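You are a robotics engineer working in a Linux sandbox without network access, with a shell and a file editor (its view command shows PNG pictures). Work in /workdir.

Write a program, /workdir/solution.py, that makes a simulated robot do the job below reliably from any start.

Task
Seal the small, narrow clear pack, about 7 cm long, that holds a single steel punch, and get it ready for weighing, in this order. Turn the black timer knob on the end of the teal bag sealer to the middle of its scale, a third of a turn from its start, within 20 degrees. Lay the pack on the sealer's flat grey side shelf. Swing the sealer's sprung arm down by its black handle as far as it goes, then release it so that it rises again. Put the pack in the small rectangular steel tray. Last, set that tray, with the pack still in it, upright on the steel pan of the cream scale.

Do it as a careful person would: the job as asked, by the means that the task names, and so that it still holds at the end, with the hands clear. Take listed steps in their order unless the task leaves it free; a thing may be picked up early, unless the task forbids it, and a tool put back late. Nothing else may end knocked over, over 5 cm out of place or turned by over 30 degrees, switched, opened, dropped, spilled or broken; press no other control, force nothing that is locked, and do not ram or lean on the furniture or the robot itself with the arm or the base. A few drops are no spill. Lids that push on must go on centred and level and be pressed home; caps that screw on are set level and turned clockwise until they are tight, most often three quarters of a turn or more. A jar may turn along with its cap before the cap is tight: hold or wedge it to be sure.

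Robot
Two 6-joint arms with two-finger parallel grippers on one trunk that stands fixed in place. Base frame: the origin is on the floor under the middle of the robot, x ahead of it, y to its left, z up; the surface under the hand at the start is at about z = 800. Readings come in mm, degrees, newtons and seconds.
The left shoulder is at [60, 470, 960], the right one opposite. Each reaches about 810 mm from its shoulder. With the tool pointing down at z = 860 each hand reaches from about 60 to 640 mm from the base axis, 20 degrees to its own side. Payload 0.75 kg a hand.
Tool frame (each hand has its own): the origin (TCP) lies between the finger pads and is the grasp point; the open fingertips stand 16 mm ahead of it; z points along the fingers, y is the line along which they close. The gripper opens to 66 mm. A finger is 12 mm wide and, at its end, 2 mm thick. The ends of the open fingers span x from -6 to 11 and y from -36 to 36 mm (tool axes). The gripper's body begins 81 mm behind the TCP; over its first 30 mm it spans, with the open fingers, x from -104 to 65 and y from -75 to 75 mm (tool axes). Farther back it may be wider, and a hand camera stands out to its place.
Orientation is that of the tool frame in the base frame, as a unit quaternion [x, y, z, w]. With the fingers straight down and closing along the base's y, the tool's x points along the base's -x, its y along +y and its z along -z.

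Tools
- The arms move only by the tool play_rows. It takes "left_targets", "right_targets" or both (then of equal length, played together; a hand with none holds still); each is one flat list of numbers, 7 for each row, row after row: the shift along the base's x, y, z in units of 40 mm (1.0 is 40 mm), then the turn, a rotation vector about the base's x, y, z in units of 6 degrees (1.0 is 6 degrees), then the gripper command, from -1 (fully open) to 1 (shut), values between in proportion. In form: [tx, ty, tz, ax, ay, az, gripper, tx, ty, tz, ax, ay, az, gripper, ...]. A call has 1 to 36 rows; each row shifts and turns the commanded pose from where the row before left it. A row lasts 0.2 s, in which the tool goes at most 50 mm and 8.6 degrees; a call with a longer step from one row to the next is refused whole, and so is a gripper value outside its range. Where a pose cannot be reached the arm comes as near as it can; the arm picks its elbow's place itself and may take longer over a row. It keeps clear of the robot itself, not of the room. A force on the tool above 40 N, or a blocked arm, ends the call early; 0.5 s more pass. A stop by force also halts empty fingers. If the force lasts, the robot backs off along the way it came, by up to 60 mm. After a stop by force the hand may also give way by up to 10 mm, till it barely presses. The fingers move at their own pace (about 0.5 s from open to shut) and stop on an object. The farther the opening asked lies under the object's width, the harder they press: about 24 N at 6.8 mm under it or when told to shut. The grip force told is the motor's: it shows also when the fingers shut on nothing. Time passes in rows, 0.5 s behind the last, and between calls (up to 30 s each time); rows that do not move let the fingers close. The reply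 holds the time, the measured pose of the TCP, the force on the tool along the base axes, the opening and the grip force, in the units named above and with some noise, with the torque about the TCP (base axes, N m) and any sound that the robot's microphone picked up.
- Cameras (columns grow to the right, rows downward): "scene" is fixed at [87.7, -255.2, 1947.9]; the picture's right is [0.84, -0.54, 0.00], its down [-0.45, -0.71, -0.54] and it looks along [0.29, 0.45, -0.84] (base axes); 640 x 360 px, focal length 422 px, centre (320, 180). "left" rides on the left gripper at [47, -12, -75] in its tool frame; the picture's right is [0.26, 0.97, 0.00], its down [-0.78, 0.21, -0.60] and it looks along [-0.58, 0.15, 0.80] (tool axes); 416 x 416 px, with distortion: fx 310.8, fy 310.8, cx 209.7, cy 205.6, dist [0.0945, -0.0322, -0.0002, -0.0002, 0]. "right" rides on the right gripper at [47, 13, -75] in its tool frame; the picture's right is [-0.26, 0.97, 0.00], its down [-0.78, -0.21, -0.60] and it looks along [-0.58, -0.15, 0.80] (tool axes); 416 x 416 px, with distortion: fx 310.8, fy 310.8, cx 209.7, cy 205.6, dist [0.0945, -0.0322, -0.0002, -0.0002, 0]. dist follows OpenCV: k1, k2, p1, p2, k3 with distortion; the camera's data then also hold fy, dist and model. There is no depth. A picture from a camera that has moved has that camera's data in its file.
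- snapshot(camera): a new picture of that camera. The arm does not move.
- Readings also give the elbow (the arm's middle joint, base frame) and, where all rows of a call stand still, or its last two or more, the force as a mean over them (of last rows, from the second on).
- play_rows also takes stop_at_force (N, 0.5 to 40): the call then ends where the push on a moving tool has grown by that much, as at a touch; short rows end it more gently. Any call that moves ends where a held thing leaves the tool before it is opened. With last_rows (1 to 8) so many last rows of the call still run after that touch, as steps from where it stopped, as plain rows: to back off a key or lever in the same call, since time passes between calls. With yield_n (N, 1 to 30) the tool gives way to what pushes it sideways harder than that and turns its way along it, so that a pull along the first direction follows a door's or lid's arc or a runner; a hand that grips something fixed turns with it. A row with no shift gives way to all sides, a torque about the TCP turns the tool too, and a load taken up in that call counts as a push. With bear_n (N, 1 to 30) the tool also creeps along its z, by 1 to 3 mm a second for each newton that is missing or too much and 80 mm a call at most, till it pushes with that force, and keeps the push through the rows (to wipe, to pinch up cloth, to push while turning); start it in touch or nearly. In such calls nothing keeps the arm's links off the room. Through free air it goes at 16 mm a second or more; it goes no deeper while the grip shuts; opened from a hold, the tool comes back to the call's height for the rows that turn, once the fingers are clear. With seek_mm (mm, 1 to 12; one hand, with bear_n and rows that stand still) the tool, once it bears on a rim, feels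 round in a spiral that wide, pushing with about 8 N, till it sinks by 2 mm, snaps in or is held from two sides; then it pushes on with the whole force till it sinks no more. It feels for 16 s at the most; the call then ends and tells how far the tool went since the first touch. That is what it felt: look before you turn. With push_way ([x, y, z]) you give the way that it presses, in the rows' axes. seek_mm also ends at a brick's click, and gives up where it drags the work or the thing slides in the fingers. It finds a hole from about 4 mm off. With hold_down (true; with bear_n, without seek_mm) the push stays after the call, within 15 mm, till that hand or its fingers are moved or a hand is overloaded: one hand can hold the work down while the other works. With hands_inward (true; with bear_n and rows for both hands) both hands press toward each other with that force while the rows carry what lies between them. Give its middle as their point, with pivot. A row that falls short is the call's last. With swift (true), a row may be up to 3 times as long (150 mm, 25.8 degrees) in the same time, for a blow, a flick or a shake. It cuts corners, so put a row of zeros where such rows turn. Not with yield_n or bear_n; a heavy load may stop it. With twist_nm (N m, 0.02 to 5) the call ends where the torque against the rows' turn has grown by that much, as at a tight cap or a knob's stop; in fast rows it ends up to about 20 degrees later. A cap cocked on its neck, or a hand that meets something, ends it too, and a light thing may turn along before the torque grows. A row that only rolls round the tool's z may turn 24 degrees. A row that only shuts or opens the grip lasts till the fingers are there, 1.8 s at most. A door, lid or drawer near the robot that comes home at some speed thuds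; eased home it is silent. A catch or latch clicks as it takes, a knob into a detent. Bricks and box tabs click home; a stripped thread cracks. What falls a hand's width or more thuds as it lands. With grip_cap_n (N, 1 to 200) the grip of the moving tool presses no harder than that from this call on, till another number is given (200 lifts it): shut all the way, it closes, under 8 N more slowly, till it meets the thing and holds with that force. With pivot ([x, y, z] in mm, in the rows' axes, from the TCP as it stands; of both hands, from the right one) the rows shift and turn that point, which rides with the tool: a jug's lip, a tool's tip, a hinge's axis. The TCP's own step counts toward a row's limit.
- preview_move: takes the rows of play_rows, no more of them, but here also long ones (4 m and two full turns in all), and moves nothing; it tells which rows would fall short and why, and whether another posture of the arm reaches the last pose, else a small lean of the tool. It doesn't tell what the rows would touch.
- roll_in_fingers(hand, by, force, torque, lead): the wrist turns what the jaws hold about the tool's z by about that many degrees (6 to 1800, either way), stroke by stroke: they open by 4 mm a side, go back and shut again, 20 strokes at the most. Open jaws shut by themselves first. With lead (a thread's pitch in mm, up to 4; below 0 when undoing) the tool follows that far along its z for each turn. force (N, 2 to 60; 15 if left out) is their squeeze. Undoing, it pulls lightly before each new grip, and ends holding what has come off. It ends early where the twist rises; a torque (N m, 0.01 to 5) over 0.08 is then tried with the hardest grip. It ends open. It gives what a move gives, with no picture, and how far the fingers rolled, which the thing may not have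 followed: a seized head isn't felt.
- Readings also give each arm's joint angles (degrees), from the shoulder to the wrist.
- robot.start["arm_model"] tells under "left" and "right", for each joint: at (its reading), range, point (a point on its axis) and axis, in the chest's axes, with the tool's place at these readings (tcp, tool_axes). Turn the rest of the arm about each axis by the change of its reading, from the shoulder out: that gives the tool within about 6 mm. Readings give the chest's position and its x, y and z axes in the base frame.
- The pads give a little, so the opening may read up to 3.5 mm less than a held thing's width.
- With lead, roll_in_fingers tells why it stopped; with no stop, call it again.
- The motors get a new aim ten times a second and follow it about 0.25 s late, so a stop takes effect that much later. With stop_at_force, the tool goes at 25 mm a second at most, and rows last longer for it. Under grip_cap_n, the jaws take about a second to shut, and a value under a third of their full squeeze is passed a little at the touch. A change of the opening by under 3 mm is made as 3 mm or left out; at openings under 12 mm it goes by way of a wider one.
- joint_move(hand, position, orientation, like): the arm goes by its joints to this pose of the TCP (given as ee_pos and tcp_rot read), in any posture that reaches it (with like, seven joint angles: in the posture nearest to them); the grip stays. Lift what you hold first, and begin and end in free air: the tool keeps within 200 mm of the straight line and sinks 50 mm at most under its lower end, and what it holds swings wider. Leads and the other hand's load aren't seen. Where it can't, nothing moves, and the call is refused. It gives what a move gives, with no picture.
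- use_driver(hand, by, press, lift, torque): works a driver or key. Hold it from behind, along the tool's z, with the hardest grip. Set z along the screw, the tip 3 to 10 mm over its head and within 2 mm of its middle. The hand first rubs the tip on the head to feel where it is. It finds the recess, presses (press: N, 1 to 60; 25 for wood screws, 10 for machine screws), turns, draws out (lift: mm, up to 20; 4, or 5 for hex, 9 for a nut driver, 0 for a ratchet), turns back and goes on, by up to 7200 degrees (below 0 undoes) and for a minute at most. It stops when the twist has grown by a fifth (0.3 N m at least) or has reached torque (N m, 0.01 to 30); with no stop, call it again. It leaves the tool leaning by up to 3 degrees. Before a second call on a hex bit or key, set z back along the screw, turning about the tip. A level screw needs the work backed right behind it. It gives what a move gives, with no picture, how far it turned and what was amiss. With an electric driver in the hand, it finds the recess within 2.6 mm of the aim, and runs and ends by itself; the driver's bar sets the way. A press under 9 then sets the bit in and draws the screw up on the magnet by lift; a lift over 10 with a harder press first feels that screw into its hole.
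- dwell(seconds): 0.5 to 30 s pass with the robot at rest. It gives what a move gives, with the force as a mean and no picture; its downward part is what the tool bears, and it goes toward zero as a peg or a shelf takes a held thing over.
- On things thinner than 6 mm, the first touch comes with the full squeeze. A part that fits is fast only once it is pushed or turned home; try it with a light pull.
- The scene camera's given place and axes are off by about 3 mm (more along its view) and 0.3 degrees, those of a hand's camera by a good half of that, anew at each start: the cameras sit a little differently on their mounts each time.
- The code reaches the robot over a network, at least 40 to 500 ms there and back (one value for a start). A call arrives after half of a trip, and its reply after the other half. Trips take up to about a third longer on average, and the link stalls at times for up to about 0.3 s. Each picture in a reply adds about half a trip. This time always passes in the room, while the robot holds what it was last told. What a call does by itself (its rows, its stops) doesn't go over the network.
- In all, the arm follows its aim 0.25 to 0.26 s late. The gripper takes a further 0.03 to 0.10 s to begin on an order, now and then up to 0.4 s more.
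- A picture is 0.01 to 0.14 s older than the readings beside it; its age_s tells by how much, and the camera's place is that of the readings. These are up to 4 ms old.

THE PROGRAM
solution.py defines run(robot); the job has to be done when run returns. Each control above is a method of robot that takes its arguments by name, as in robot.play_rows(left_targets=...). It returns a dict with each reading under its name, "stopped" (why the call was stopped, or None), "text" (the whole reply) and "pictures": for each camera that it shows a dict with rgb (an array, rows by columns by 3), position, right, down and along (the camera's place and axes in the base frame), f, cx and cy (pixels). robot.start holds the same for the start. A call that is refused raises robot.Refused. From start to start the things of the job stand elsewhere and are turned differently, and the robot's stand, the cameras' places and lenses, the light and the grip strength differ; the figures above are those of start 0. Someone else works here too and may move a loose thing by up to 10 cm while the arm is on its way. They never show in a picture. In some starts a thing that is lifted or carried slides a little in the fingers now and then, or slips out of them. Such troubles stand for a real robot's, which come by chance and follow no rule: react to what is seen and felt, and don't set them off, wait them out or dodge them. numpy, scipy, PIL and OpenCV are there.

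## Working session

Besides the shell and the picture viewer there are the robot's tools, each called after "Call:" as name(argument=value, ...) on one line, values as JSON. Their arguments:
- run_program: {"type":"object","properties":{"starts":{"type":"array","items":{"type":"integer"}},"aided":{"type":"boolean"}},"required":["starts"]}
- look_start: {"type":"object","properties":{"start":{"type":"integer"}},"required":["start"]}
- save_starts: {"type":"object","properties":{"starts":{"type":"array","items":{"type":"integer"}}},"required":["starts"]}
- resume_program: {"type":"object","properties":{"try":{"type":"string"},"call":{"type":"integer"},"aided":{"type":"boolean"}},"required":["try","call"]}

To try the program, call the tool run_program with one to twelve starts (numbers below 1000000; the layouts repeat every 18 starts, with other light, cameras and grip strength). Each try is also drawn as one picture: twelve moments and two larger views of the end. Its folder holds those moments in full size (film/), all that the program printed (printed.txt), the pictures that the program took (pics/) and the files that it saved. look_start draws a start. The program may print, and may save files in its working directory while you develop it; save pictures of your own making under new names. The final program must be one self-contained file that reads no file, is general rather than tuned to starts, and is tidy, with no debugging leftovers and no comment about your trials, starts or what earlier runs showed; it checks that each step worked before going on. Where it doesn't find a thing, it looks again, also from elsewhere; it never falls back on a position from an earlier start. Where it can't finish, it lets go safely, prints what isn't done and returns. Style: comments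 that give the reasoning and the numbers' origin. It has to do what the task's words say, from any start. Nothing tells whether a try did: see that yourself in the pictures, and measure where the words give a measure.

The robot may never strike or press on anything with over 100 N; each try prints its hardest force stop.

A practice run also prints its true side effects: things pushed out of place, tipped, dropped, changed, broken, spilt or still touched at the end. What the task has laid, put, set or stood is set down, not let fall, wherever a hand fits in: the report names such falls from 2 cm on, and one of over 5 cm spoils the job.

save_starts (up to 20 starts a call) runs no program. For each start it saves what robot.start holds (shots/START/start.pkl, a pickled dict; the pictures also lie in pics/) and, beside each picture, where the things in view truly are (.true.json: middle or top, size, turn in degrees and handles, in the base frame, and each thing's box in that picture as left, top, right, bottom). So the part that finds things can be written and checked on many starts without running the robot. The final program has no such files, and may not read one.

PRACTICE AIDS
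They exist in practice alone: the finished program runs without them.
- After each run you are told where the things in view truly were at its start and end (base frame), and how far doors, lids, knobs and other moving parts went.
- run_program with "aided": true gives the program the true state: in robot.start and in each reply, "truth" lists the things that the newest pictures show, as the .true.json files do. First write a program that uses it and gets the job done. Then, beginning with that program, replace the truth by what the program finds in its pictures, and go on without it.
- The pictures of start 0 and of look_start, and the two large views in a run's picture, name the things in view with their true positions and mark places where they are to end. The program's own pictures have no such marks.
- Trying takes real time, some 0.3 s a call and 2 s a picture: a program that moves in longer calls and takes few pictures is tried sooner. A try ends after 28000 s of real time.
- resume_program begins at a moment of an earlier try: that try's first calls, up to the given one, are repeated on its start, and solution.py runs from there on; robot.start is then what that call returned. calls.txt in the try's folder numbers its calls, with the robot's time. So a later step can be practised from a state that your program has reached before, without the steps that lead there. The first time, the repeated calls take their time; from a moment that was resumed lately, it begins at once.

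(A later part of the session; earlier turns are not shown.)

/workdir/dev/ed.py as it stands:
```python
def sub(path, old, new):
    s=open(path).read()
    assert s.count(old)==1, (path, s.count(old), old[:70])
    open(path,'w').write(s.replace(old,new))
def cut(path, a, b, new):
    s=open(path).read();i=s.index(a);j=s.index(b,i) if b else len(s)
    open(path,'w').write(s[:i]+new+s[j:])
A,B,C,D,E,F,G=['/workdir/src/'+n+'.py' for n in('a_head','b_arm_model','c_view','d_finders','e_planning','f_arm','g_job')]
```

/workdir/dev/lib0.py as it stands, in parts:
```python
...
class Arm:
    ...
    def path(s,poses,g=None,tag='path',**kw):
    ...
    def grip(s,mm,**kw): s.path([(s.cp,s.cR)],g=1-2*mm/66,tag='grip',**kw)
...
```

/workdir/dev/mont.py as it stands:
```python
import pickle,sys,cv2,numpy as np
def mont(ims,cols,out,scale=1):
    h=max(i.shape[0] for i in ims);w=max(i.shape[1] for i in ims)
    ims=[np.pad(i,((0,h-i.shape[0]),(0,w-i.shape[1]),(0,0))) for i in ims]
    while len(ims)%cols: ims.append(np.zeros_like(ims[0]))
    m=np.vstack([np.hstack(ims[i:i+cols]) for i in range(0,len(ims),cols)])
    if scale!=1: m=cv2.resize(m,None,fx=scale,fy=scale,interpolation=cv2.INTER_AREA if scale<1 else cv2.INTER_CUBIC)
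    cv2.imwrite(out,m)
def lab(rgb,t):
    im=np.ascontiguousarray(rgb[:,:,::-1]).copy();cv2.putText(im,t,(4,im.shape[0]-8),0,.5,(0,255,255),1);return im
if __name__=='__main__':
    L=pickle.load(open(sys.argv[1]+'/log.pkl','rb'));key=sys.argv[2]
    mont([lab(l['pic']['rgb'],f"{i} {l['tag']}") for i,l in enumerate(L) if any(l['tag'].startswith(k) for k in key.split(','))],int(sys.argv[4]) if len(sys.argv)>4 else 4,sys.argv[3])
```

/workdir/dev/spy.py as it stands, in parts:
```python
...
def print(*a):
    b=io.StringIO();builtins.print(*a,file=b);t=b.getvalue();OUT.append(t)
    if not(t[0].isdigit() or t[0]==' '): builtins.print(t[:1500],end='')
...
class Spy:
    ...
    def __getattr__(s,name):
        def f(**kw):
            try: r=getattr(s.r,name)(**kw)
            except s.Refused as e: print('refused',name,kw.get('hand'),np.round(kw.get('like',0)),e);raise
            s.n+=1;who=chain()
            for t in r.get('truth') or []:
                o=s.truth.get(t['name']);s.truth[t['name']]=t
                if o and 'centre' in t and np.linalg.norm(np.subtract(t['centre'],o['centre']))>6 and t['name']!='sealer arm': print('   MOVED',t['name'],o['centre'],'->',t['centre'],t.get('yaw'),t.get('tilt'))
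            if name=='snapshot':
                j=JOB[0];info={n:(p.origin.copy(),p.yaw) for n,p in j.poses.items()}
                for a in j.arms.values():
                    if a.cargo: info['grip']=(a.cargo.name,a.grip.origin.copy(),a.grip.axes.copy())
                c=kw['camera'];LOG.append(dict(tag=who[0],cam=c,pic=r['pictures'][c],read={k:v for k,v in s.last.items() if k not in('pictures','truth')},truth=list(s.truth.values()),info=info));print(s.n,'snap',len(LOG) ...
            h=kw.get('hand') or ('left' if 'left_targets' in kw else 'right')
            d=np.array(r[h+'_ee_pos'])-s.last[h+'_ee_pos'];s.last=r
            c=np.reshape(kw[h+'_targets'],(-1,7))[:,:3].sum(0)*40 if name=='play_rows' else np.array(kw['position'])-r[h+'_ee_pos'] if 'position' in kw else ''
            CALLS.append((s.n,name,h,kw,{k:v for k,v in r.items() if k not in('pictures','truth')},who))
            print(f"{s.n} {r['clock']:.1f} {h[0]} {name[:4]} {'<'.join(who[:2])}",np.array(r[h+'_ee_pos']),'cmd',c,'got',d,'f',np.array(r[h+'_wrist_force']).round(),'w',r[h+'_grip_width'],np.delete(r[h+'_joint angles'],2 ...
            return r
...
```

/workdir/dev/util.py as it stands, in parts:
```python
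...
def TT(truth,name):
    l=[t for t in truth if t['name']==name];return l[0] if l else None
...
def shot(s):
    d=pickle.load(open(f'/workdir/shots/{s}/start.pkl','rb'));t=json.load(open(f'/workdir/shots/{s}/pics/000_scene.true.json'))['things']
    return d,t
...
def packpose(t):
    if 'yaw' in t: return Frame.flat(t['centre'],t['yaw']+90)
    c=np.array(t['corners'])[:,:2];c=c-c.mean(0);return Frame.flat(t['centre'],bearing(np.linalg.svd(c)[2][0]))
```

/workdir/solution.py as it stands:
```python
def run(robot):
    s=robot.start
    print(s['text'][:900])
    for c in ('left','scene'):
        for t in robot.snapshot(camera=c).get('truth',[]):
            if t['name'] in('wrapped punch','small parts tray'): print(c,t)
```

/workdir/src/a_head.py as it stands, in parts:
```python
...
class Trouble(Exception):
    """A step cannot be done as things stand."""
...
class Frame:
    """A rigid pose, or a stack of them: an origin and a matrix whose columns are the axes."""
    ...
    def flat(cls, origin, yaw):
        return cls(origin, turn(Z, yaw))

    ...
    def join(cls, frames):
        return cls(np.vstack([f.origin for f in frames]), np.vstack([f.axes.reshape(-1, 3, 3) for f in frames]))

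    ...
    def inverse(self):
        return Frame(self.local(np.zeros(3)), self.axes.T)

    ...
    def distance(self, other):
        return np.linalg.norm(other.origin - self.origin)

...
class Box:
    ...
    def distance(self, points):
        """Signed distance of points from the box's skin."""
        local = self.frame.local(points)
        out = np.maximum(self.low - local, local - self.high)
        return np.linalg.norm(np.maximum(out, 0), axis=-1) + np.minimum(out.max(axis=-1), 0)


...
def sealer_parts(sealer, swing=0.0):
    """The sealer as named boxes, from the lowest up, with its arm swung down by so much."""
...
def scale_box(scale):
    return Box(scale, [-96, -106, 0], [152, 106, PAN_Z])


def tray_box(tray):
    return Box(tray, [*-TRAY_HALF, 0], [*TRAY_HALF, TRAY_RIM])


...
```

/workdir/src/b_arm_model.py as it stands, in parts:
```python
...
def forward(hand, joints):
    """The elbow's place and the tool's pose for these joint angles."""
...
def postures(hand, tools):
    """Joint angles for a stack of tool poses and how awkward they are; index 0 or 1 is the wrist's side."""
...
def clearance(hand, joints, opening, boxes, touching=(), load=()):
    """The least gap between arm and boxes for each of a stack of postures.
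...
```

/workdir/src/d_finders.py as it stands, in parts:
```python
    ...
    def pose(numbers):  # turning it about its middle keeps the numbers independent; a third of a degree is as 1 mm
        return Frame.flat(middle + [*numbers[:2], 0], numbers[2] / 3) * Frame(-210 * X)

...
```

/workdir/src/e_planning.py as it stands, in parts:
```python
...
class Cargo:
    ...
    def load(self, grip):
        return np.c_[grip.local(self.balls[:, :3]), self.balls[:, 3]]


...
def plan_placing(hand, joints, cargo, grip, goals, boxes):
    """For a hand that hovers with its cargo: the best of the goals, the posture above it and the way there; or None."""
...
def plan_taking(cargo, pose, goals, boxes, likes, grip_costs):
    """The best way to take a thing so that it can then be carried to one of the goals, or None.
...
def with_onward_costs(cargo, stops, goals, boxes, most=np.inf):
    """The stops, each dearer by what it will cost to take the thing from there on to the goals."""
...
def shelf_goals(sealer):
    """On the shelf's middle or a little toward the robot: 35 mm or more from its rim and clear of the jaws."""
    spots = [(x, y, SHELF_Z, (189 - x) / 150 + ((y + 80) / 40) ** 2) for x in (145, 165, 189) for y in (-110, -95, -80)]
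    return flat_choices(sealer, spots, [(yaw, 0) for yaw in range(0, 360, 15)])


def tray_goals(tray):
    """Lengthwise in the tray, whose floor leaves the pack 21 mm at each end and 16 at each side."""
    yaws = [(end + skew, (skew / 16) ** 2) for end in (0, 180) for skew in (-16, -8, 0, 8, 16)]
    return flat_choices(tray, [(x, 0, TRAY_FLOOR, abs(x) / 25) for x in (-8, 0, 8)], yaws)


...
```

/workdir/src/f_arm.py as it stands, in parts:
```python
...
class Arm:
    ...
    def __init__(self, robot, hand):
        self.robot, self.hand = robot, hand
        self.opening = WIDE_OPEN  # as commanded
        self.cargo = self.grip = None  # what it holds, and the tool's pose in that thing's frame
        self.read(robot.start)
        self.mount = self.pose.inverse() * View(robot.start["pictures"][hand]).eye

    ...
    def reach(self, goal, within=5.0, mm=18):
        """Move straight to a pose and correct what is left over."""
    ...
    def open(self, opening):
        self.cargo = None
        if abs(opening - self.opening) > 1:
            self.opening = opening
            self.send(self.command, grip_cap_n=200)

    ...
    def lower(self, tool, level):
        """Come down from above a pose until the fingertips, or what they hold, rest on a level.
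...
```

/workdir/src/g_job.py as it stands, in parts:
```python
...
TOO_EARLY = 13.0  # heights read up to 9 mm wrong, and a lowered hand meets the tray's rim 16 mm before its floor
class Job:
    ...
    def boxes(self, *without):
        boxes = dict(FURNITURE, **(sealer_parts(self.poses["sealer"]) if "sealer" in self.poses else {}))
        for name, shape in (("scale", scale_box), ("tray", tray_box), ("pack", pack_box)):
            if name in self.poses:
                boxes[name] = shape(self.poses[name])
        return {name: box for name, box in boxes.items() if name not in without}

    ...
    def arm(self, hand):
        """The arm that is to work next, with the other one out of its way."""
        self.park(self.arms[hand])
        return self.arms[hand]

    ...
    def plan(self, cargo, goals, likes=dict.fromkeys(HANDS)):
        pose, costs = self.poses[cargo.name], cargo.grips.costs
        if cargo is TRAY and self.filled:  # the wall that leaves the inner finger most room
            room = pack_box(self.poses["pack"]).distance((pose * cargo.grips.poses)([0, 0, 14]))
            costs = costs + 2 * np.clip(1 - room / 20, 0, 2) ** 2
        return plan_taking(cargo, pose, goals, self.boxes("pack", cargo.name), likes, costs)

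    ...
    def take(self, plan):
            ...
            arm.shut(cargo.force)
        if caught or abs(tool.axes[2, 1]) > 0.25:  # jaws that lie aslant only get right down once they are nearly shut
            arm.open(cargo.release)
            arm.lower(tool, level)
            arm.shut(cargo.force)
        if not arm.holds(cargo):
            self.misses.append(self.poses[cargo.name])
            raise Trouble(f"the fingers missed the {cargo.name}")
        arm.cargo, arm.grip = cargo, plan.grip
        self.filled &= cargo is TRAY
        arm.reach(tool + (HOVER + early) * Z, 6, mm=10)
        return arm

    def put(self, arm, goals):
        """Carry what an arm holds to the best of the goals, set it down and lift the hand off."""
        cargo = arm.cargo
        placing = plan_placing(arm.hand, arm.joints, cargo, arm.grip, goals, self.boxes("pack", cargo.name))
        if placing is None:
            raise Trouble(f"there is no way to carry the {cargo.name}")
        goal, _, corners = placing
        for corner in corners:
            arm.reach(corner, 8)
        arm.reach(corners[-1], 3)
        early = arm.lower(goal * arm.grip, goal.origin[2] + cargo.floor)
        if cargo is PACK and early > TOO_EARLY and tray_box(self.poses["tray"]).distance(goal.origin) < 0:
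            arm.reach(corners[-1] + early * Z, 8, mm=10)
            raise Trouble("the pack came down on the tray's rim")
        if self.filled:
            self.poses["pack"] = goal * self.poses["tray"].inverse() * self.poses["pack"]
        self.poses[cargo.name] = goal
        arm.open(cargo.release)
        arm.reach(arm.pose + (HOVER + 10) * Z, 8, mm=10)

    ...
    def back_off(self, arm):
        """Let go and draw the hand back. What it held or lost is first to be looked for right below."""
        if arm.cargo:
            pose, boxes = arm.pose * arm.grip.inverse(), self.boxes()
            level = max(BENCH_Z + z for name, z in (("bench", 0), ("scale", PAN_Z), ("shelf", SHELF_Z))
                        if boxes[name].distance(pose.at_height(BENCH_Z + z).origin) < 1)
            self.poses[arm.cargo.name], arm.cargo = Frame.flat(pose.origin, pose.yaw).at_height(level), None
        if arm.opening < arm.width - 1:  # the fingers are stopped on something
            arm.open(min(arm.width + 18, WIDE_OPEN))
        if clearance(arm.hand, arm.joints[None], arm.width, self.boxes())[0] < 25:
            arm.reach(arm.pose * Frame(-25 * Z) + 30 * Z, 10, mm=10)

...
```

```bash
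cd /workdir; cat src/*.py > solution.py; cat > dev/tcarry.py <<'E'
"""How often does a planned carry still exist when the hand ends a little off its planned hover?"""
import sys,time;sys.path.insert(0,'/workdir/dev')
from util import *
rng=np.random.default_rng(0)
for s in map(int,sys.argv[1:]):
    d,t=shot(s);k0=Frame(np.array(TT(t,'sealer arm')['pivot'])-HINGE)
    T=TT(t,'small parts tray');tray=Frame.flat(np.array(T['centre'])-10*Z,T['yaw']);P0=packpose(TT(t,'wrapped punch'))+-8*Z;P0=Frame.flat(P0.origin,P0.yaw-8)
    out=[]
    for rep in range(4):
        k=k0+rng.normal(0,5,3)*(X+Y);sc=k+[283,-299,0];P=Frame.flat(P0.origin+rng.normal(0,6,3)*(X+Y),P0.yaw+rng.normal(0,6))
        b={**FURNITURE,**sealer_parts(k),'scale':scale_box(sc),'tray':tray_box(tray)};g=with_onward_costs(PACK,shelf_goals(k),tray_goals(tray),b,6)
        p=plan_taking(PACK,P,g,b,dict.fromkeys(HANDS),PACK.grips.costs)
        if p is None: out.append('NONE');continue
        bad=0;why=[]
        for i in range(12):
            tool=p.tool+(rng.normal(0,1,3)*[9,9,4]+HOVER*Z);side=int(p.joints[4]<0)
            j,c=postures(p.hand,Frame.join([tool]));j=j[side,0]
            if plan_placing(p.hand,j,PACK,p.grip,g,b) is None: bad+=1;why.append(f"{c[side,0]:.1f}/{clearance(p.hand,j[None],30,b,load=PACK.load(p.grip))[0]:.0f}")
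        out.append(f"{p.hand[0]} c{p.cost:.1f} {p.joints.round()} bad {bad} {' '.join(why)}")
    print(s,*out,sep='\n   ',flush=True)
E
python3 dev/tcarry.py 15 1 3 6 7
```

```text
15
   l c4.9 [ -54.   49.   52.    9.   73. -148.] bad 0 
   l c5.2 [ -53.   51.   48.   11.   79. -147.] bad 5 0.9/24 1.2/25 1.2/18 2.0/33 2.0/26
   l c5.3 [ -54.   53.   45.   11.   79. -137.] bad 1 1.3/39
   l c4.7 [ -54.   51.   49.   11.   79. -147.] bad 4 0.9/27 0.8/24 0.5/21 0.9/24
1
   r c4.9 [ 42.  38.  81.  31.  35. -53.] bad 0 
   r c4.7 [ 44.  40.  75.  28.  36. -47.] bad 6 0.0/0 0.0/7 0.0/15 0.0/-2 0.0/-3 0.0/7
   r c5.1 [ 40.  40.  75.  36.  44. -67.] bad 0 
   r c4.9 [ 41.  41.  75.  34.  42. -62.] bad 0 
3
   r c4.0 [ 41.  45.  64.  30.  59. -74.] bad 4 0.0/13 0.0/11 0.0/6 0.0/11
   r c4.6 [ 39.  46.  62.  31.  63. -80.] bad 0 
   r c5.0 [ 38.  44.  69.  38.  56. -82.] bad 0 
   r c5.8 [ 39.  42.  73.  38.  53. -80.] bad 0 
6
   l c6.7 [-59.  46.  66.  43.  50. -78.] bad 0 
   r c6.9 [ 59.  42.  80. -65.  34.  90.] bad 0 
   r c6.9 [ 61.  45.  74. -61.  45.  93.] bad 0 
   NONE
7
   r c4.8 [ 58.  39.  77. -39.  48.  77.] bad 0 
   r c4.4 [ 56.  36.  84. -39.  41.  71.] bad 0 
   r c3.6 [ 60.  39.  83. -56.  45.  93.] bad 0 
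   r c3.3 [ 61.  38.  85. -57.  44.  95.] bad 0 
```

```bash
cd /workdir; cp -r src bak/src_018; cat > dev/t.py <<'E'
import sys;sys.path.insert(0,'/workdir/dev')
from ed import *
sub(F,'''        self.cargo = self.grip = None  # what it holds, and the tool's pose in that thing's frame
''','''        self.cargo = self.plan = None  # what it holds, and the plan by which it took that
''')
sub(G,'''        arm.cargo, arm.grip = cargo, plan.grip
''','''        arm.cargo, arm.plan = cargo, plan
''')
cut(G,'''        cargo = arm.cargo
        placing = plan_placing(arm.hand''','''        if cargo is PACK and early > TOO_EARLY and tray_box''','''        cargo, grip = arm.cargo, arm.plan.grip
        for joints in (arm.joints, arm.plan.joints):  # a tight way may be open only from where it was planned
            if placing := plan_placing(arm.hand, joints, cargo, grip, goals, self.boxes("pack", cargo.name)):
                break
        else:
            raise Trouble(f"there is no way to carry the {cargo.name}")
        goal, _, corners = placing
        for corner in [forward(arm.hand, joints)[1], *corners]:
            arm.reach(corner, 8)
        arm.reach(corners[-1], 3)
        early = arm.lower(goal * grip, goal.origin[2] + cargo.floor)
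''')
sub(G,'arm.pose * arm.grip.inverse()','arm.pose * arm.plan.grip.inverse()')
sub('/workdir/dev/spy.py','a.grip.origin.copy(),a.grip.axes.copy()','a.plan.grip.origin.copy(),a.plan.grip.axes.copy()')
E
python3 dev/t.py; grep -n "arm\.grip\|self\.grip\b" src/*.py; sed -n '/    def put(self/,/# ---- the steps/p' src/g_job.py
```

```text
src/e_planning.py:156:        self.hand, self.joints, self.grip, self.tool = hand, joints, grip, tool
    def put(self, arm, goals):
        """Carry what an arm holds to the best of the goals, set it down and lift the hand off."""
        cargo, grip = arm.cargo, arm.plan.grip
        for joints in (arm.joints, arm.plan.joints):  # a tight way may be open only from where it was planned
            if placing := plan_placing(arm.hand, joints, cargo, grip, goals, self.boxes("pack", cargo.name)):
                break
        else:
            raise Trouble(f"there is no way to carry the {cargo.name}")
        goal, _, corners = placing
        for corner in [forward(arm.hand, joints)[1], *corners]:
            arm.reach(corner, 8)
        arm.reach(corners[-1], 3)
        early = arm.lower(goal * grip, goal.origin[2] + cargo.floor)
        if cargo is PACK and early > TOO_EARLY and tray_box(self.poses["tray"]).distance(goal.origin) < 0:
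            arm.reach(corners[-1] + early * Z, 8, mm=10)
            raise Trouble("the pack came down on the tray's rim")
        if self.filled:
            self.poses["pack"] = goal * self.poses["tray"].inverse() * self.poses["pack"]
        self.poses[cargo.name] = goal
        arm.open(cargo.release)
        arm.reach(arm.pose + (HOVER + 10) * Z, 8, mm=10)

    # ---- the steps
```

```bash
cd /workdir; cat > dev/t.py <<'E'
import sys;sys.path.insert(0,'/workdir/dev')
from ed import *
cut(G,'''        cargo, grip = arm.cargo, arm.plan.grip
''','''        arm.reach(corners[-1], 3)
''','''        cargo, grip, hover = arm.cargo, arm.plan.grip, arm.plan.tool + HOVER * Z
        boxes = self.boxes("pack", cargo.name)
        placing = plan_placing(arm.hand, arm.joints, cargo, grip, goals, boxes)
        if placing is None and arm.pose.distance(hover) < 35:  # a tight way may be open only from where it was planned
            arm.reach(hover, 3)
            placing = plan_placing(arm.hand, arm.plan.joints, cargo, grip, goals, boxes)
        if placing is None:
            raise Trouble(f"there is no way to carry the {cargo.name}")
        goal, _, corners = placing
        for corner in corners:
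            arm.reach(corner, 8)
''')
E
python3 dev/t.py; cat src/*.py dev/spy.py > solution.py; python3 -c "import solution"; python3 -c "
print([ (n,n%18) for n in (200013,300003,400011,500001,600009,700017,200001,300009,400002,500010,600002,700005)])"
```

```text
[(200013, 15), (300003, 15), (400011, 15), (500001, 15), (600009, 15), (700017, 15), (200001, 3), (300009, 3), (400002, 6), (500010, 6), (600002, 8), (700005, 3)]
```

Call:
run_program(starts=[216015,324015,216001,216003,216006,324006,216002,216005,216011,216012,216014,216016], aided=true)

```text
start 216015: the program ran to its end; ended at 301 s after 207 calls; force stops 1, the hardest at 40 N; side effects: none; picture: runs/021_start216015/film.png
truly, at the start (base frame, mm): sealing time dial middle [321.0, 250.0, 833.0], turned to 0.0 degrees (shut 0.0, open 240.0); wrapped punch middle [429.0, 23.0, 808.0], turned -178.0 degrees; sealer tray top [510.0, 198.0, 875.0], turned -90.0 degrees; sealer arm middle [509.0, 250.0, 976.0], turned to -0.0 degrees (shut 0.0, open 22.0); parts tray top [351.0, -149.0, 804.0], turned 171.0 degrees; small parts tray middle [351.0, -149.0, 810.0], turned 171.0 degrees; scale pan top [604.0, -49.0, 870.0], turned 90.0 degrees; bag sealer middle [530.0, 189.0, 857.0], turned -90.0 degrees
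truly, at the end (base frame, mm): wrapped punch middle [595.0, -50.0, 892.0]; sealer tray top [510.0, 198.0, 875.0], turned -90.0 degrees; sealer arm middle [509.0, 250.0, 976.0], turned to -0.0 degrees (shut 0.0, open 22.0); parts tray top [599.0, -47.0, 874.0], turned 55.0 degrees; small parts tray middle [599.0, -47.0, 880.0], turned 55.0 degrees; scale pan top [604.0, -49.0, 870.0], turned 90.0 degrees
truly, parts that move: sealing time dial turns from 0 (shut) to 240 (open) degrees: 0 at the start, 0 to 122.8 on the way, 122.8 at the end; sealer arm turns from 0 (shut) to 22 (open) degrees: -0 at the start, -0 to 22 on the way, -0 at the end; tare key slides from 0 (shut) to 2 (open) mm: -0 at the start, -0 to -0 on the way, -0 at the end; scale's power key slides from 0 (shut) to 2 (open) mm: -0 at the start, -0 to -0 on the way, -0 at the end
All done.

start 324015: the program ran to its end; ended at 265 s after 184 calls; force stops 1, the hardest at 40 N; side effects: none; picture: runs/021_start324015/film.png
truly, at the start (base frame, mm): sealing time dial middle [321.0, 250.0, 833.0], turned to 0.0 degrees (shut 0.0, open 240.0); wrapped punch middle [429.0, 23.0, 808.0], turned -178.0 degrees; sealer tray top [510.0, 198.0, 875.0], turned -90.0 degrees; sealer arm middle [509.0, 250.0, 976.0], turned to -0.0 degrees (shut 0.0, open 22.0); parts tray top [351.0, -149.0, 804.0], turned 171.0 degrees; small parts tray middle [351.0, -149.0, 810.0], turned 171.0 degrees; scale pan top [604.0, -49.0, 870.0], turned 90.0 degrees; bag sealer middle [530.0, 189.0, 857.0], turned -90.0 degrees
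truly, at the end (base frame, mm): sealing time dial middle [321.0, 250.0, 833.0], turned to 117.9 degrees (shut 0.0, open 240.0); wrapped punch middle [605.0, -53.0, 890.0]; sealer tray top [510.0, 198.0, 875.0], turned -90.0 degrees; sealer arm middle [509.0, 250.0, 976.0], turned to -0.0 degrees (shut 0.0, open 22.0); parts tray top [605.0, -56.0, 874.0], turned 30.0 degrees; small parts tray middle [605.0, -56.0, 880.0], turned 30.0 degrees; scale pan top [604.0, -49.0, 870.0], turned 90.0 degrees
truly, parts that move: sealing time dial turns from 0 (shut) to 240 (open) degrees: 0 at the start, 0 to 117.9 on the way, 117.9 at the end; sealer arm turns from 0 (shut) to 22 (open) degrees: -0 at the start, -0 to 22 on the way, -0 at the end; tare key slides from 0 (shut) to 2 (open) mm: -0 at the start, -0 to -0 on the way, -0 at the end; scale's power key slides from 0 (shut) to 2 (open) mm: -0 at the start, -0 to -0 on the way, -0 at the end
All done.

start 216001: the program ran to its end; ended at 294 s after 191 calls; force stops 0; side effects: none; picture: runs/021_start216001/film.png
truly, at the start (base frame, mm): sealing time dial middle [371.0, 200.0, 833.0], turned to 0.0 degrees (shut 0.0, open 240.0); wrapped punch middle [464.0, -20.0, 808.0], turned 3.0 degrees; sealer tray top [560.0, 148.0, 875.0], turned -90.0 degrees; sealer arm middle [559.0, 200.0, 976.0], turned to -0.0 degrees (shut 0.0, open 22.0); parts tray top [409.0, -144.0, 804.0], turned -48.0 degrees; small parts tray middle [409.0, -144.0, 810.0], turned -48.0 degrees; scale pan top [654.0, -99.0, 870.0], turned 90.0 degrees
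truly, at the end (base frame, mm): sealing time dial middle [371.0, 200.0, 833.0], turned to 115.5 degrees (shut 0.0, open 240.0); wrapped punch middle [646.0, -100.0, 890.0]; sealer tray top [560.0, 148.0, 875.0], turned -90.0 degrees; sealer arm middle [559.0, 200.0, 976.0], turned to -0.0 degrees (shut 0.0, open 22.0); parts tray top [651.0, -87.0, 874.0], turned 44.0 degrees; small parts tray middle [651.0, -87.0, 880.0], turned 44.0 degrees; scale pan top [654.0, -99.0, 870.0], turned 90.0 degrees
truly, parts that move: sealing time dial turns from 0 (shut) to 240 (open) degrees: 0 at the start, 0 to 115.5 on the way, 115.5 at the end; sealer arm turns from 0 (shut) to 22 (open) degrees: -0 at the start, -0 to 22 on the way, -0 at the end; scale's power key slides from 0 (shut) to 2 (open) mm: -0 at the start, -0 to -0 on the way, -0 at the end; tare key slides from 0 (shut) to 2 (open) mm: -0 at the start, -0 to -0 on the way, -0 at the end
All done.

start 216003: the program ran to its end; ended at 238 s after 175 calls; force stops 0; side effects: none; picture: runs/021_start216003/film.png
truly, at the start (base frame, mm): sealing time dial middle [371.0, 200.0, 833.0], turned to 0.0 degrees (shut 0.0, open 240.0); wrapped punch middle [451.0, -30.0, 808.0], turned -152.0 degrees; sealer tray top [560.0, 148.0, 875.0], turned -90.0 degrees; sealer arm middle [559.0, 200.0, 976.0], turned to -0.0 degrees (shut 0.0, open 22.0); parts tray top [360.0, -130.0, 804.0], turned 5.0 degrees; small parts tray middle [360.0, -130.0, 810.0], turned 5.0 degrees; scale pan top [654.0, -99.0, 870.0], turned 90.0 degrees
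truly, at the end (base frame, mm): wrapped punch middle [646.0, -106.0, 890.0]; sealer tray top [560.0, 148.0, 875.0], turned -90.0 degrees; sealer arm middle [559.0, 200.0, 976.0], turned to -0.0 degrees (shut 0.0, open 22.0); parts tray top [644.0, -110.0, 874.0], turned 43.0 degrees; small parts tray middle [644.0, -110.0, 880.0], turned 43.0 degrees; scale pan top [654.0, -99.0, 870.0], turned 90.0 degrees
truly, parts that move: sealing time dial turns from 0 (shut) to 240 (open) degrees: 0 at the start, 0 to 115.6 on the way, 115.6 at the end; sealer arm turns from 0 (shut) to 22 (open) degrees: -0 at the start, -0 to 22 on the way, -0 at the end; scale's power key slides from 0 (shut) to 2 (open) mm: -0 at the start, -0 to -0 on the way, -0 at the end; tare key slides from 0 (shut) to 2 (open) mm: -0 at the start, -0 to -0 on the way, -0 at the end
All done.

start 216006: the program ran to its end; ended at 314 s after 213 calls; force stops 0; side effects: none; picture: runs/021_start216006/film.png
truly, at the start (base frame, mm): sealing time dial middle [371.0, 200.0, 833.0], turned to 0.0 degrees (shut 0.0, open 240.0); wrapped punch middle [468.0, -2.0, 808.0], turned -82.0 degrees; sealer tray top [560.0, 148.0, 875.0], turned -90.0 degrees; sealer arm middle [559.0, 200.0, 976.0], turned to -0.0 degrees (shut 0.0, open 22.0); parts tray top [419.0, -160.0, 804.0], turned -135.0 degrees; small parts tray middle [419.0, -160.0, 810.0], turned -135.0 degrees; scale pan top [654.0, -99.0, 870.0], turned 90.0 degrees
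truly, at the end (base frame, mm): sealing time dial middle [371.0, 200.0, 833.0], turned to 113.5 degrees (shut 0.0, open 240.0); wrapped punch middle [653.0, -106.0, 890.0]; sealer tray top [560.0, 148.0, 875.0], turned -90.0 degrees; sealer arm middle [559.0, 200.0, 976.0], turned to -0.0 degrees (shut 0.0, open 22.0); parts tray top [643.0, -101.0, 874.0], turned 150.0 degrees; small parts tray middle [643.0, -101.0, 880.0], turned 150.0 degrees; scale pan top [654.0, -99.0, 870.0], turned 90.0 degrees
truly, parts that move: sealing time dial turns from 0 (shut) to 240 (open) degrees: 0 at the start, 0 to 113.5 on the way, 113.5 at the end; sealer arm turns from 0 (shut) to 22 (open) degrees: -0 at the start, -0 to 22 on the way, -0 at the end; scale's power key slides from 0 (shut) to 2 (open) mm: -0 at the start, -0 to -0 on the way, -0 at the end; tare key slides from 0 (shut) to 2 (open) mm: -0 at the start, -0 to -0 on the way, -0 at the end
All done.

start 324006: the program ran to its end; ended at 260 s after 186 calls; force stops 0; side effects: none; picture: runs/021_start324006/film.png
truly, at the start (base frame, mm): sealing time dial middle [371.0, 200.0, 833.0], turned to 0.0 degrees (shut 0.0, open 240.0); wrapped punch middle [468.0, -2.0, 808.0], turned -82.0 degrees; sealer tray top [560.0, 148.0, 875.0], turned -90.0 degrees; sealer arm middle [559.0, 200.0, 976.0], turned to -0.0 degrees (shut 0.0, open 22.0); parts tray top [419.0, -160.0, 804.0], turned -135.0 degrees; small parts tray middle [419.0, -160.0, 810.0], turned -135.0 degrees; scale pan top [654.0, -99.0, 870.0], turned 90.0 degrees
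truly, at the end (base frame, mm): sealing time dial middle [371.0, 200.0, 833.0], turned to 115.3 degrees (shut 0.0, open 240.0); wrapped punch middle [655.0, -112.0, 890.0]; sealer tray top [560.0, 148.0, 875.0], turned -90.0 degrees; sealer arm middle [559.0, 200.0, 976.0], turned to -0.0 degrees (shut 0.0, open 22.0); parts tray top [644.0, -106.0, 874.0], turned 150.0 degrees; small parts tray middle [644.0, -106.0, 880.0], turned 150.0 degrees; scale pan top [654.0, -99.0, 870.0], turned 90.0 degrees
truly, parts that move: sealing time dial turns from 0 (shut) to 240 (open) degrees: 0 at the start, 0 to 115.3 on the way, 115.3 at the end; sealer arm turns from 0 (shut) to 22 (open) degrees: -0 at the start, -0 to 22 on the way, -0 at the end; tare key slides from 0 (shut) to 2 (open) mm: -0 at the start, -0 to -0 on the way, -0 at the end; scale's power key slides from 0 (shut) to 2 (open) mm: -0 at the start, -0 to -0 on the way, -0 at the end
All done.

start 216002: the program ran to its end; ended at 314 s after 194 calls; force stops 1, the hardest at 40 N; side effects: none; picture: runs/021_start216002/film.png
truly, at the start (base frame, mm): sealing time dial middle [371.0, 200.0, 833.0], turned to 0.0 degrees (shut 0.0, open 240.0); wrapped punch middle [402.0, -23.0, 808.0], turned -119.0 degrees; sealer tray top [560.0, 148.0, 875.0], turned -90.0 degrees; sealer arm middle [559.0, 200.0, 976.0], turned to -0.0 degrees (shut 0.0, open 22.0); parts tray top [342.0, -176.0, 804.0], turned -83.0 degrees; small parts tray middle [342.0, -176.0, 810.0], turned -83.0 degrees; scale pan top [654.0, -99.0, 870.0], turned 90.0 degrees
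truly, at the end (base frame, mm): sealing time dial middle [371.0, 200.0, 833.0], turned to 118.0 degrees (shut 0.0, open 240.0); wrapped punch middle [660.0, -95.0, 890.0]; sealer tray top [560.0, 148.0, 875.0], turned -90.0 degrees; sealer arm middle [559.0, 200.0, 976.0], turned to -0.0 degrees (shut 0.0, open 22.0); parts tray top [661.0, -92.0, 874.0], turned -124.0 degrees; small parts tray middle [661.0, -92.0, 880.0], turned -124.0 degrees; scale pan top [654.0, -99.0, 870.0], turned 90.0 degrees
truly, parts that move: sealing time dial turns from 0 (shut) to 240 (open) degrees: 0 at the start, 0 to 118 on the way, 118 at the end; sealer arm turns from 0 (shut) to 22 (open) degrees: -0 at the start, -0 to 22 on the way, -0 at the end; tare key slides from 0 (shut) to 2 (open) mm: -0 at the start, -0 to -0 on the way, -0 at the end; scale's power key slides from 0 (shut) to 2 (open) mm: -0 at the start, -0 to -0 on the way, -0 at the end
All done.

start 216005: the program ran to its end; ended at 291 s after 186 calls; force stops 0; side effects: none; picture: runs/021_start216005/film.png
truly, at the start (base frame, mm): sealing time dial middle [321.0, 200.0, 833.0], turned to 0.0 degrees (shut 0.0, open 240.0); wrapped punch middle [319.0, -29.0, 808.0], turned 158.0 degrees; sealer tray top [510.0, 148.0, 875.0], turned -90.0 degrees; sealer arm middle [509.0, 200.0, 976.0], turned to -0.0 degrees (shut 0.0, open 22.0); parts tray top [317.0, -207.0, 804.0], turned -105.0 degrees; small parts tray middle [317.0, -207.0, 810.0], turned -105.0 degrees; scale pan top [604.0, -99.0, 870.0], turned 90.0 degrees; bag sealer middle [530.0, 139.0, 857.0], turned -90.0 degrees
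truly, at the end (base frame, mm): sealing time dial middle [321.0, 200.0, 833.0], turned to 121.6 degrees (shut 0.0, open 240.0); wrapped punch middle [619.0, -101.0, 890.0]; sealer tray top [510.0, 148.0, 875.0], turned -90.0 degrees; sealer arm middle [509.0, 200.0, 976.0], turned to -0.0 degrees (shut 0.0, open 22.0); parts tray top [613.0, -103.0, 874.0], turned -149.0 degrees; small parts tray middle [613.0, -103.0, 880.0], turned -149.0 degrees; scale pan top [604.0, -99.0, 870.0], turned 90.0 degrees
truly, parts that move: sealing time dial turns from 0 (shut) to 240 (open) degrees: 0 at the start, 0 to 121.6 on the way, 121.6 at the end; sealer arm turns from 0 (shut) to 22 (open) degrees: -0 at the start, -0 to 22 on the way, -0 at the end; tare key slides from 0 (shut) to 2 (open) mm: -0 at the start, -0 to -0 on the way, -0 at the end; scale's power key slides from 0 (shut) to 2 (open) mm: -0 at the start, -0 to -0 on the way, -0 at the end
All done.

start 216011: the program ran to its end; ended at 334 s after 190 calls; force stops 0; side effects: none; picture: runs/021_start216011/film.png
truly, at the start (base frame, mm): sealing time dial middle [371.0, 100.0, 833.0], turned to 0.0 degrees (shut 0.0, open 240.0); wrapped punch middle [371.0, -179.0, 808.0], turned -98.0 degrees; sealer tray top [560.0, 48.0, 875.0], turned -90.0 degrees; sealer arm middle [559.0, 100.0, 976.0], turned to -0.0 degrees (shut 0.0, open 22.0); parts tray top [483.0, -226.0, 804.0], turned 103.0 degrees; small parts tray middle [483.0, -226.0, 810.0], turned 103.0 degrees; scale pan top [654.0, -200.0, 870.0], turned 90.0 degrees
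truly, at the end (base frame, mm): sealing time dial middle [371.0, 100.0, 833.0], turned to 125.5 degrees (shut 0.0, open 240.0); wrapped punch middle [659.0, -187.0, 890.0]; sealer tray top [560.0, 48.0, 875.0], turned -90.0 degrees; sealer arm middle [559.0, 100.0, 976.0], turned to -0.0 degrees (shut 0.0, open 22.0); parts tray top [651.0, -191.0, 874.0], turned 170.0 degrees; small parts tray middle [651.0, -191.0, 880.0], turned 170.0 degrees; scale pan top [654.0, -200.0, 870.0], turned 90.0 degrees
truly, parts that move: sealing time dial turns from 0 (shut) to 240 (open) degrees: 0 at the start, 0 to 125.5 on the way, 125.5 at the end; sealer arm turns from 0 (shut) to 22 (open) degrees: -0 at the start, -0 to 22 on the way, -0 at the end; scale's power key slides from 0 (shut) to 2 (open) mm: -0 at the start, -0 to -0 on the way, -0 at the end; tare key slides from 0 (shut) to 2 (open) mm: -0 at the start, -0 to -0 on the way, -0 at the end
All done.

start 216012: the program ran to its end; ended at 287 s after 228 calls; force stops 0; side effects: none; picture: runs/021_start216012/film.png
truly, at the start (base frame, mm): sealing time dial middle [371.0, 400.0, 833.0], turned to 0.0 degrees (shut 0.0, open 240.0); wrapped punch middle [337.0, 256.0, 808.0], turned 171.0 degrees; sealer tray top [560.0, 348.0, 875.0], turned -90.0 degrees; sealer arm middle [559.0, 400.0, 976.0], turned to -0.0 degrees (shut 0.0, open 22.0); parts tray top [460.0, -13.0, 804.0], turned -26.0 degrees; small parts tray middle [460.0, -13.0, 810.0], turned -26.0 degrees; scale pan top [654.0, 101.0, 870.0], turned 90.0 degrees; inspection stamp middle [450.0, -700.0, 835.0], turned -90.0 degrees
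truly, at the end (base frame, mm): wrapped punch middle [651.0, 92.0, 892.0]; sealer tray top [560.0, 348.0, 875.0], turned -90.0 degrees; sealer arm middle [559.0, 400.0, 976.0], turned to -0.0 degrees (shut 0.0, open 22.0); parts tray top [645.0, 88.0, 874.0], turned -47.0 degrees; small parts tray middle [645.0, 88.0, 880.0], turned -47.0 degrees; scale pan top [654.0, 101.0, 870.0], turned 90.0 degrees; bag sealer middle [580.0, 339.0, 857.0], turned -90.0 degrees; inspection stamp middle [450.0, -700.0, 835.0], turned -90.0 degrees
truly, parts that move: sealing time dial turns from 0 (shut) to 240 (open) degrees: 0 at the start, 0 to 116 on the way, 116 at the end; sealer arm turns from 0 (shut) to 22 (open) degrees: -0 at the start, -0 to 22 on the way, -0 at the end; tare key slides from 0 (shut) to 2 (open) mm: -0 at the start, -0 to -0 on the way, -0 at the end; scale's power key slides from 0 (shut) to 2 (open) mm: -0 at the start, -0 to -0 on the way, -0 at the end
All done.

start 216014: the program ran to its end; ended at 293 s after 172 calls; force stops 0; side effects: none; picture: runs/021_start216014/film.png
truly, at the start (base frame, mm): sealing time dial middle [321.0, 150.0, 833.0], turned to 0.0 degrees (shut 0.0, open 240.0); wrapped punch middle [308.0, -23.0, 808.0], turned -178.0 degrees; sealer tray top [510.0, 98.0, 875.0], turned -90.0 degrees; sealer arm middle [509.0, 150.0, 976.0], turned to -0.0 degrees (shut 0.0, open 22.0); parts tray top [419.0, -167.0, 804.0], turned -42.0 degrees; small parts tray middle [419.0, -167.0, 810.0], turned -42.0 degrees; scale pan top [604.0, -149.0, 870.0], turned 90.0 degrees; bag sealer middle [530.0, 89.0, 857.0], turned -90.0 degrees
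truly, at the end (base frame, mm): sealing time dial middle [321.0, 150.0, 833.0], turned to 125.1 degrees (shut 0.0, open 240.0); wrapped punch middle [605.0, -154.0, 890.0]; sealer tray top [510.0, 98.0, 875.0], turned -90.0 degrees; sealer arm middle [509.0, 150.0, 976.0], turned to -0.0 degrees (shut 0.0, open 22.0); parts tray top [599.0, -155.0, 874.0], turned 28.0 degrees; small parts tray middle [599.0, -155.0, 880.0], turned 28.0 degrees; scale pan top [604.0, -149.0, 870.0], turned 90.0 degrees
truly, parts that move: sealing time dial turns from 0 (shut) to 240 (open) degrees: 0 at the start, 0 to 125.1 on the way, 125.1 at the end; sealer arm turns from 0 (shut) to 22 (open) degrees: -0 at the start, -0 to 22 on the way, -0 at the end; tare key slides from 0 (shut) to 2 (open) mm: -0 at the start, -0 to -0 on the way, -0 at the end; scale's power key slides from 0 (shut) to 2 (open) mm: -0 at the start, -0 to -0 on the way, -0 at the end
All done.

start 216016: the program ran to its end; ended at 339 s after 206 calls; force stops 0; side effects: none; picture: runs/021_start216016/film.png
truly, at the start (base frame, mm): sealing time dial middle [321.0, 250.0, 833.0], turned to 0.0 degrees (shut 0.0, open 240.0); wrapped punch middle [454.0, 18.0, 808.0], turned -100.0 degrees; sealer tray top [510.0, 198.0, 875.0], turned -90.0 degrees; sealer arm middle [509.0, 250.0, 976.0], turned to -0.0 degrees (shut 0.0, open 22.0); parts tray top [314.0, -92.0, 804.0], turned -14.0 degrees; small parts tray middle [314.0, -92.0, 810.0], turned -14.0 degrees; scale pan top [604.0, -49.0, 870.0], turned 90.0 degrees; bag sealer middle [530.0, 189.0, 857.0], turned -90.0 degrees
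truly, at the end (base frame, mm): sealing time dial middle [321.0, 250.0, 833.0], turned to 126.1 degrees (shut 0.0, open 240.0); wrapped punch middle [612.0, -70.0, 889.0]; sealer tray top [510.0, 198.0, 875.0], turned -90.0 degrees; sealer arm middle [509.0, 250.0, 976.0], turned to -0.0 degrees (shut 0.0, open 22.0); parts tray top [615.0, -62.0, 874.0], turned -125.0 degrees; small parts tray middle [615.0, -62.0, 880.0], turned -125.0 degrees; scale pan top [604.0, -49.0, 870.0], turned 90.0 degrees; bag sealer middle [530.0, 188.0, 857.0], turned -90.0 degrees
truly, parts that move: sealing time dial turns from 0 (shut) to 240 (open) degrees: 0 at the start, 0 to 126.1 on the way, 126.1 at the end; sealer arm turns from 0 (shut) to 22 (open) degrees: -0 at the start, -0 to 22 on the way, -0 at the end; tare key slides from 0 (shut) to 2 (open) mm: -0 at the start, -0 to -0 on the way, -0 at the end; scale's power key slides from 0 (shut) to 2 (open) mm: -0 at the start, -0 to -0 on the way, -0 at the end
All done.
```

```bash
cd /workdir; for s in 216015 324015 216002; do echo == $s; grep -B1 -A2 "stopped" runs/021_start$s/spy.txt | tr -s ' ' | cut -c1-215; done; cat > dev/t.py <<'E'
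import sys,pickle;sys.path.insert(0,'/workdir/dev')
from util import *
K={15:(321,250),2:(371,200)};T={15:((351,-149),171),2:((342,-176),-83)}
for s in (216015,324015,216002):
    k=Frame([*K[s%18],800]);b={**FURNITURE,**sealer_parts(k),'scale':scale_box(k+[283,-299,0]),'tray':tray_box(Frame.flat([*T[s%18][0],800],T[s%18][1]))}
    for n,name,h,kw,r,who in pickle.load(open(f'runs/021_start{s}/calls.pkl','rb')):
        if r['stopped']:
            j=np.delete(r[h+'_joint angles'],2)*JOINT_SIGNS[h]
            print(s,n,who,sorted((round(clearance(h,j[None],r[h+'_grip_width'],{n:x})[0]),n) for n,x in b.items())[:3],[l for l in r['text'].split('\n') if 'sound' in l or 'hear' in l])
E
python3 dev/t.py; python3 dev/digest.py 021 | grep -E "!!|STOP|T-" | cut -c1-300
```

```text
== 216015
 > find_tray_close ('[ 351.9 -144.7 801.1] 170 tilt [ 1.9 -0.1 -0.8] sup 0.99', 'true [351.0, -149.0, 810.0] 171.0 tilt 0')
133 202.7 l join go<take [ 338.9 -148.9 924.6] cmd [-0.9 1.2 88.5] got [ 2.2 -6.7 63.6] f [ 0. -1. 4.] w 65.8 [ 74. 51. 45. -35. 54. 61.] stopped (left hand): the force on the tool passed its limit at 40 N (the read
134 203.7 l join go<take [ 340. -148.2 974.8] cmd [-2. 0.5 38.3] got [ 1.1 0.7 50.2] f [ 4. -9. -6.] w 65.8 [ 74. 47. 45. -35. 54. 61.] 
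135 205.1 l join go<take [473.3 159.2 930.3] cmd [ 0.9 2.7 24.6] got [133.3 307.4 -44.5] f [ 14. -17. -3.] w 65.8 [ 51. 36. 69. -40. 82. 105.] 
== 324015
 > find_tray_close ('[ 357.1 -150.4 799.1] 170 tilt [ 2.2 -0.1 -0.8] sup 0.99', 'true [351.0, -149.0, 810.0] 171.0 tilt 0')
114 171.0 l join go<take [ 344.5 -152.2 907.7] cmd [ -1.1 -0.1 107.2] got [ 2.9 -5. 46.2] f [ 2. -6. 5.] w 66.0 [ 73. 55. 40. -34. 56. 60.] stopped (left hand): the force on the tool passed its limit at 40 N (the re
115 171.9 l join go<take [ 344.8 -153.2 976.8] cmd [-1.4 0.9 38.1] got [ 0.3 -1. 69.1] f [ 4. -12. -4.] w 66.0 [ 73. 49. 40. -34. 56. 60.] 
116 173.3 l join go<take [507.5 144.8 930. ] cmd [ 0.7 2.5 28.1] got [162.7 298. -46.8] f [ 18. -21. -2.] w 66.0 [ 49. 44. 56. -40. 84. 99.] 
== 216002
 > find_tray_close ('[ 341.1 -174. 794.8] 95 tilt [ 2. -0.1 0.8] sup 1.00', 'true [342.0, -176.0, 810.0] -83.0 tilt 0')
127 213.6 l join go<take [ 347.3 -170.7 917.8] cmd [ -1.4 1.4 101.6] got [ 4. -5.4 56.5] f [-9. 16. -1.] w 66.1 [ 62. 52. 46. 20. 42. -32.] stopped (left hand): the force on the tool passed its limit at 40 N (the re
128 214.7 l join go<take [ 346.9 -171.4 983.1] cmd [-1. 2.1 36.3] got [-0.4 -0.7 65.3] f [ 14. -30. 2.] w 66.1 [ 62. 46. 46. 20. 42. -32.] 
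129 216.5 l join go<take [435.8 -43.2 918.6] cmd [ 1.9 0.8 33.1] got [ 88.9 128.2 -64.5] f [ 18. -28. -1.] w 66.1 [ 56. 45. 51. -10. 60. 29.] 
216015 133 ['go', 'take', 'fill_tray'] [(84, 'tray'), (104, 'bench'), (115, 'deck')] []
324015 114 ['go', 'take', 'fill_tray'] [(67, 'tray'), (87, 'bench'), (105, 'deck')] []
216002 127 ['go', 'take', 'fill_tray'] [(78, 'tray'), (98, 'bench'), (119, 'handle')] []
```

```bash
cd /workdir; cat src/*.py > solution.py; python3 -c "import solution"; cp solution.py bak/solution_022.py; cp -r src bak/src_022; grep -nE "open\(['\"]|pickle|truth|import " solution.py; python3 -c "
print([n%18 for n in (411121,522238,633355,744472,855589,966706,177823,288922,399051,510160,621281,732394)])"
```

```text
14:import copy
15:import itertools
17:import cv2
18:import numpy as np
19:from scipy import ndimage
20:from scipy.optimize import minimize
21:from scipy.sparse.csgraph import dijkstra
22:from scipy.spatial.transform import Rotation
[1, 4, 7, 10, 13, 16, 1, 4, 9, 4, 11, 10]
```

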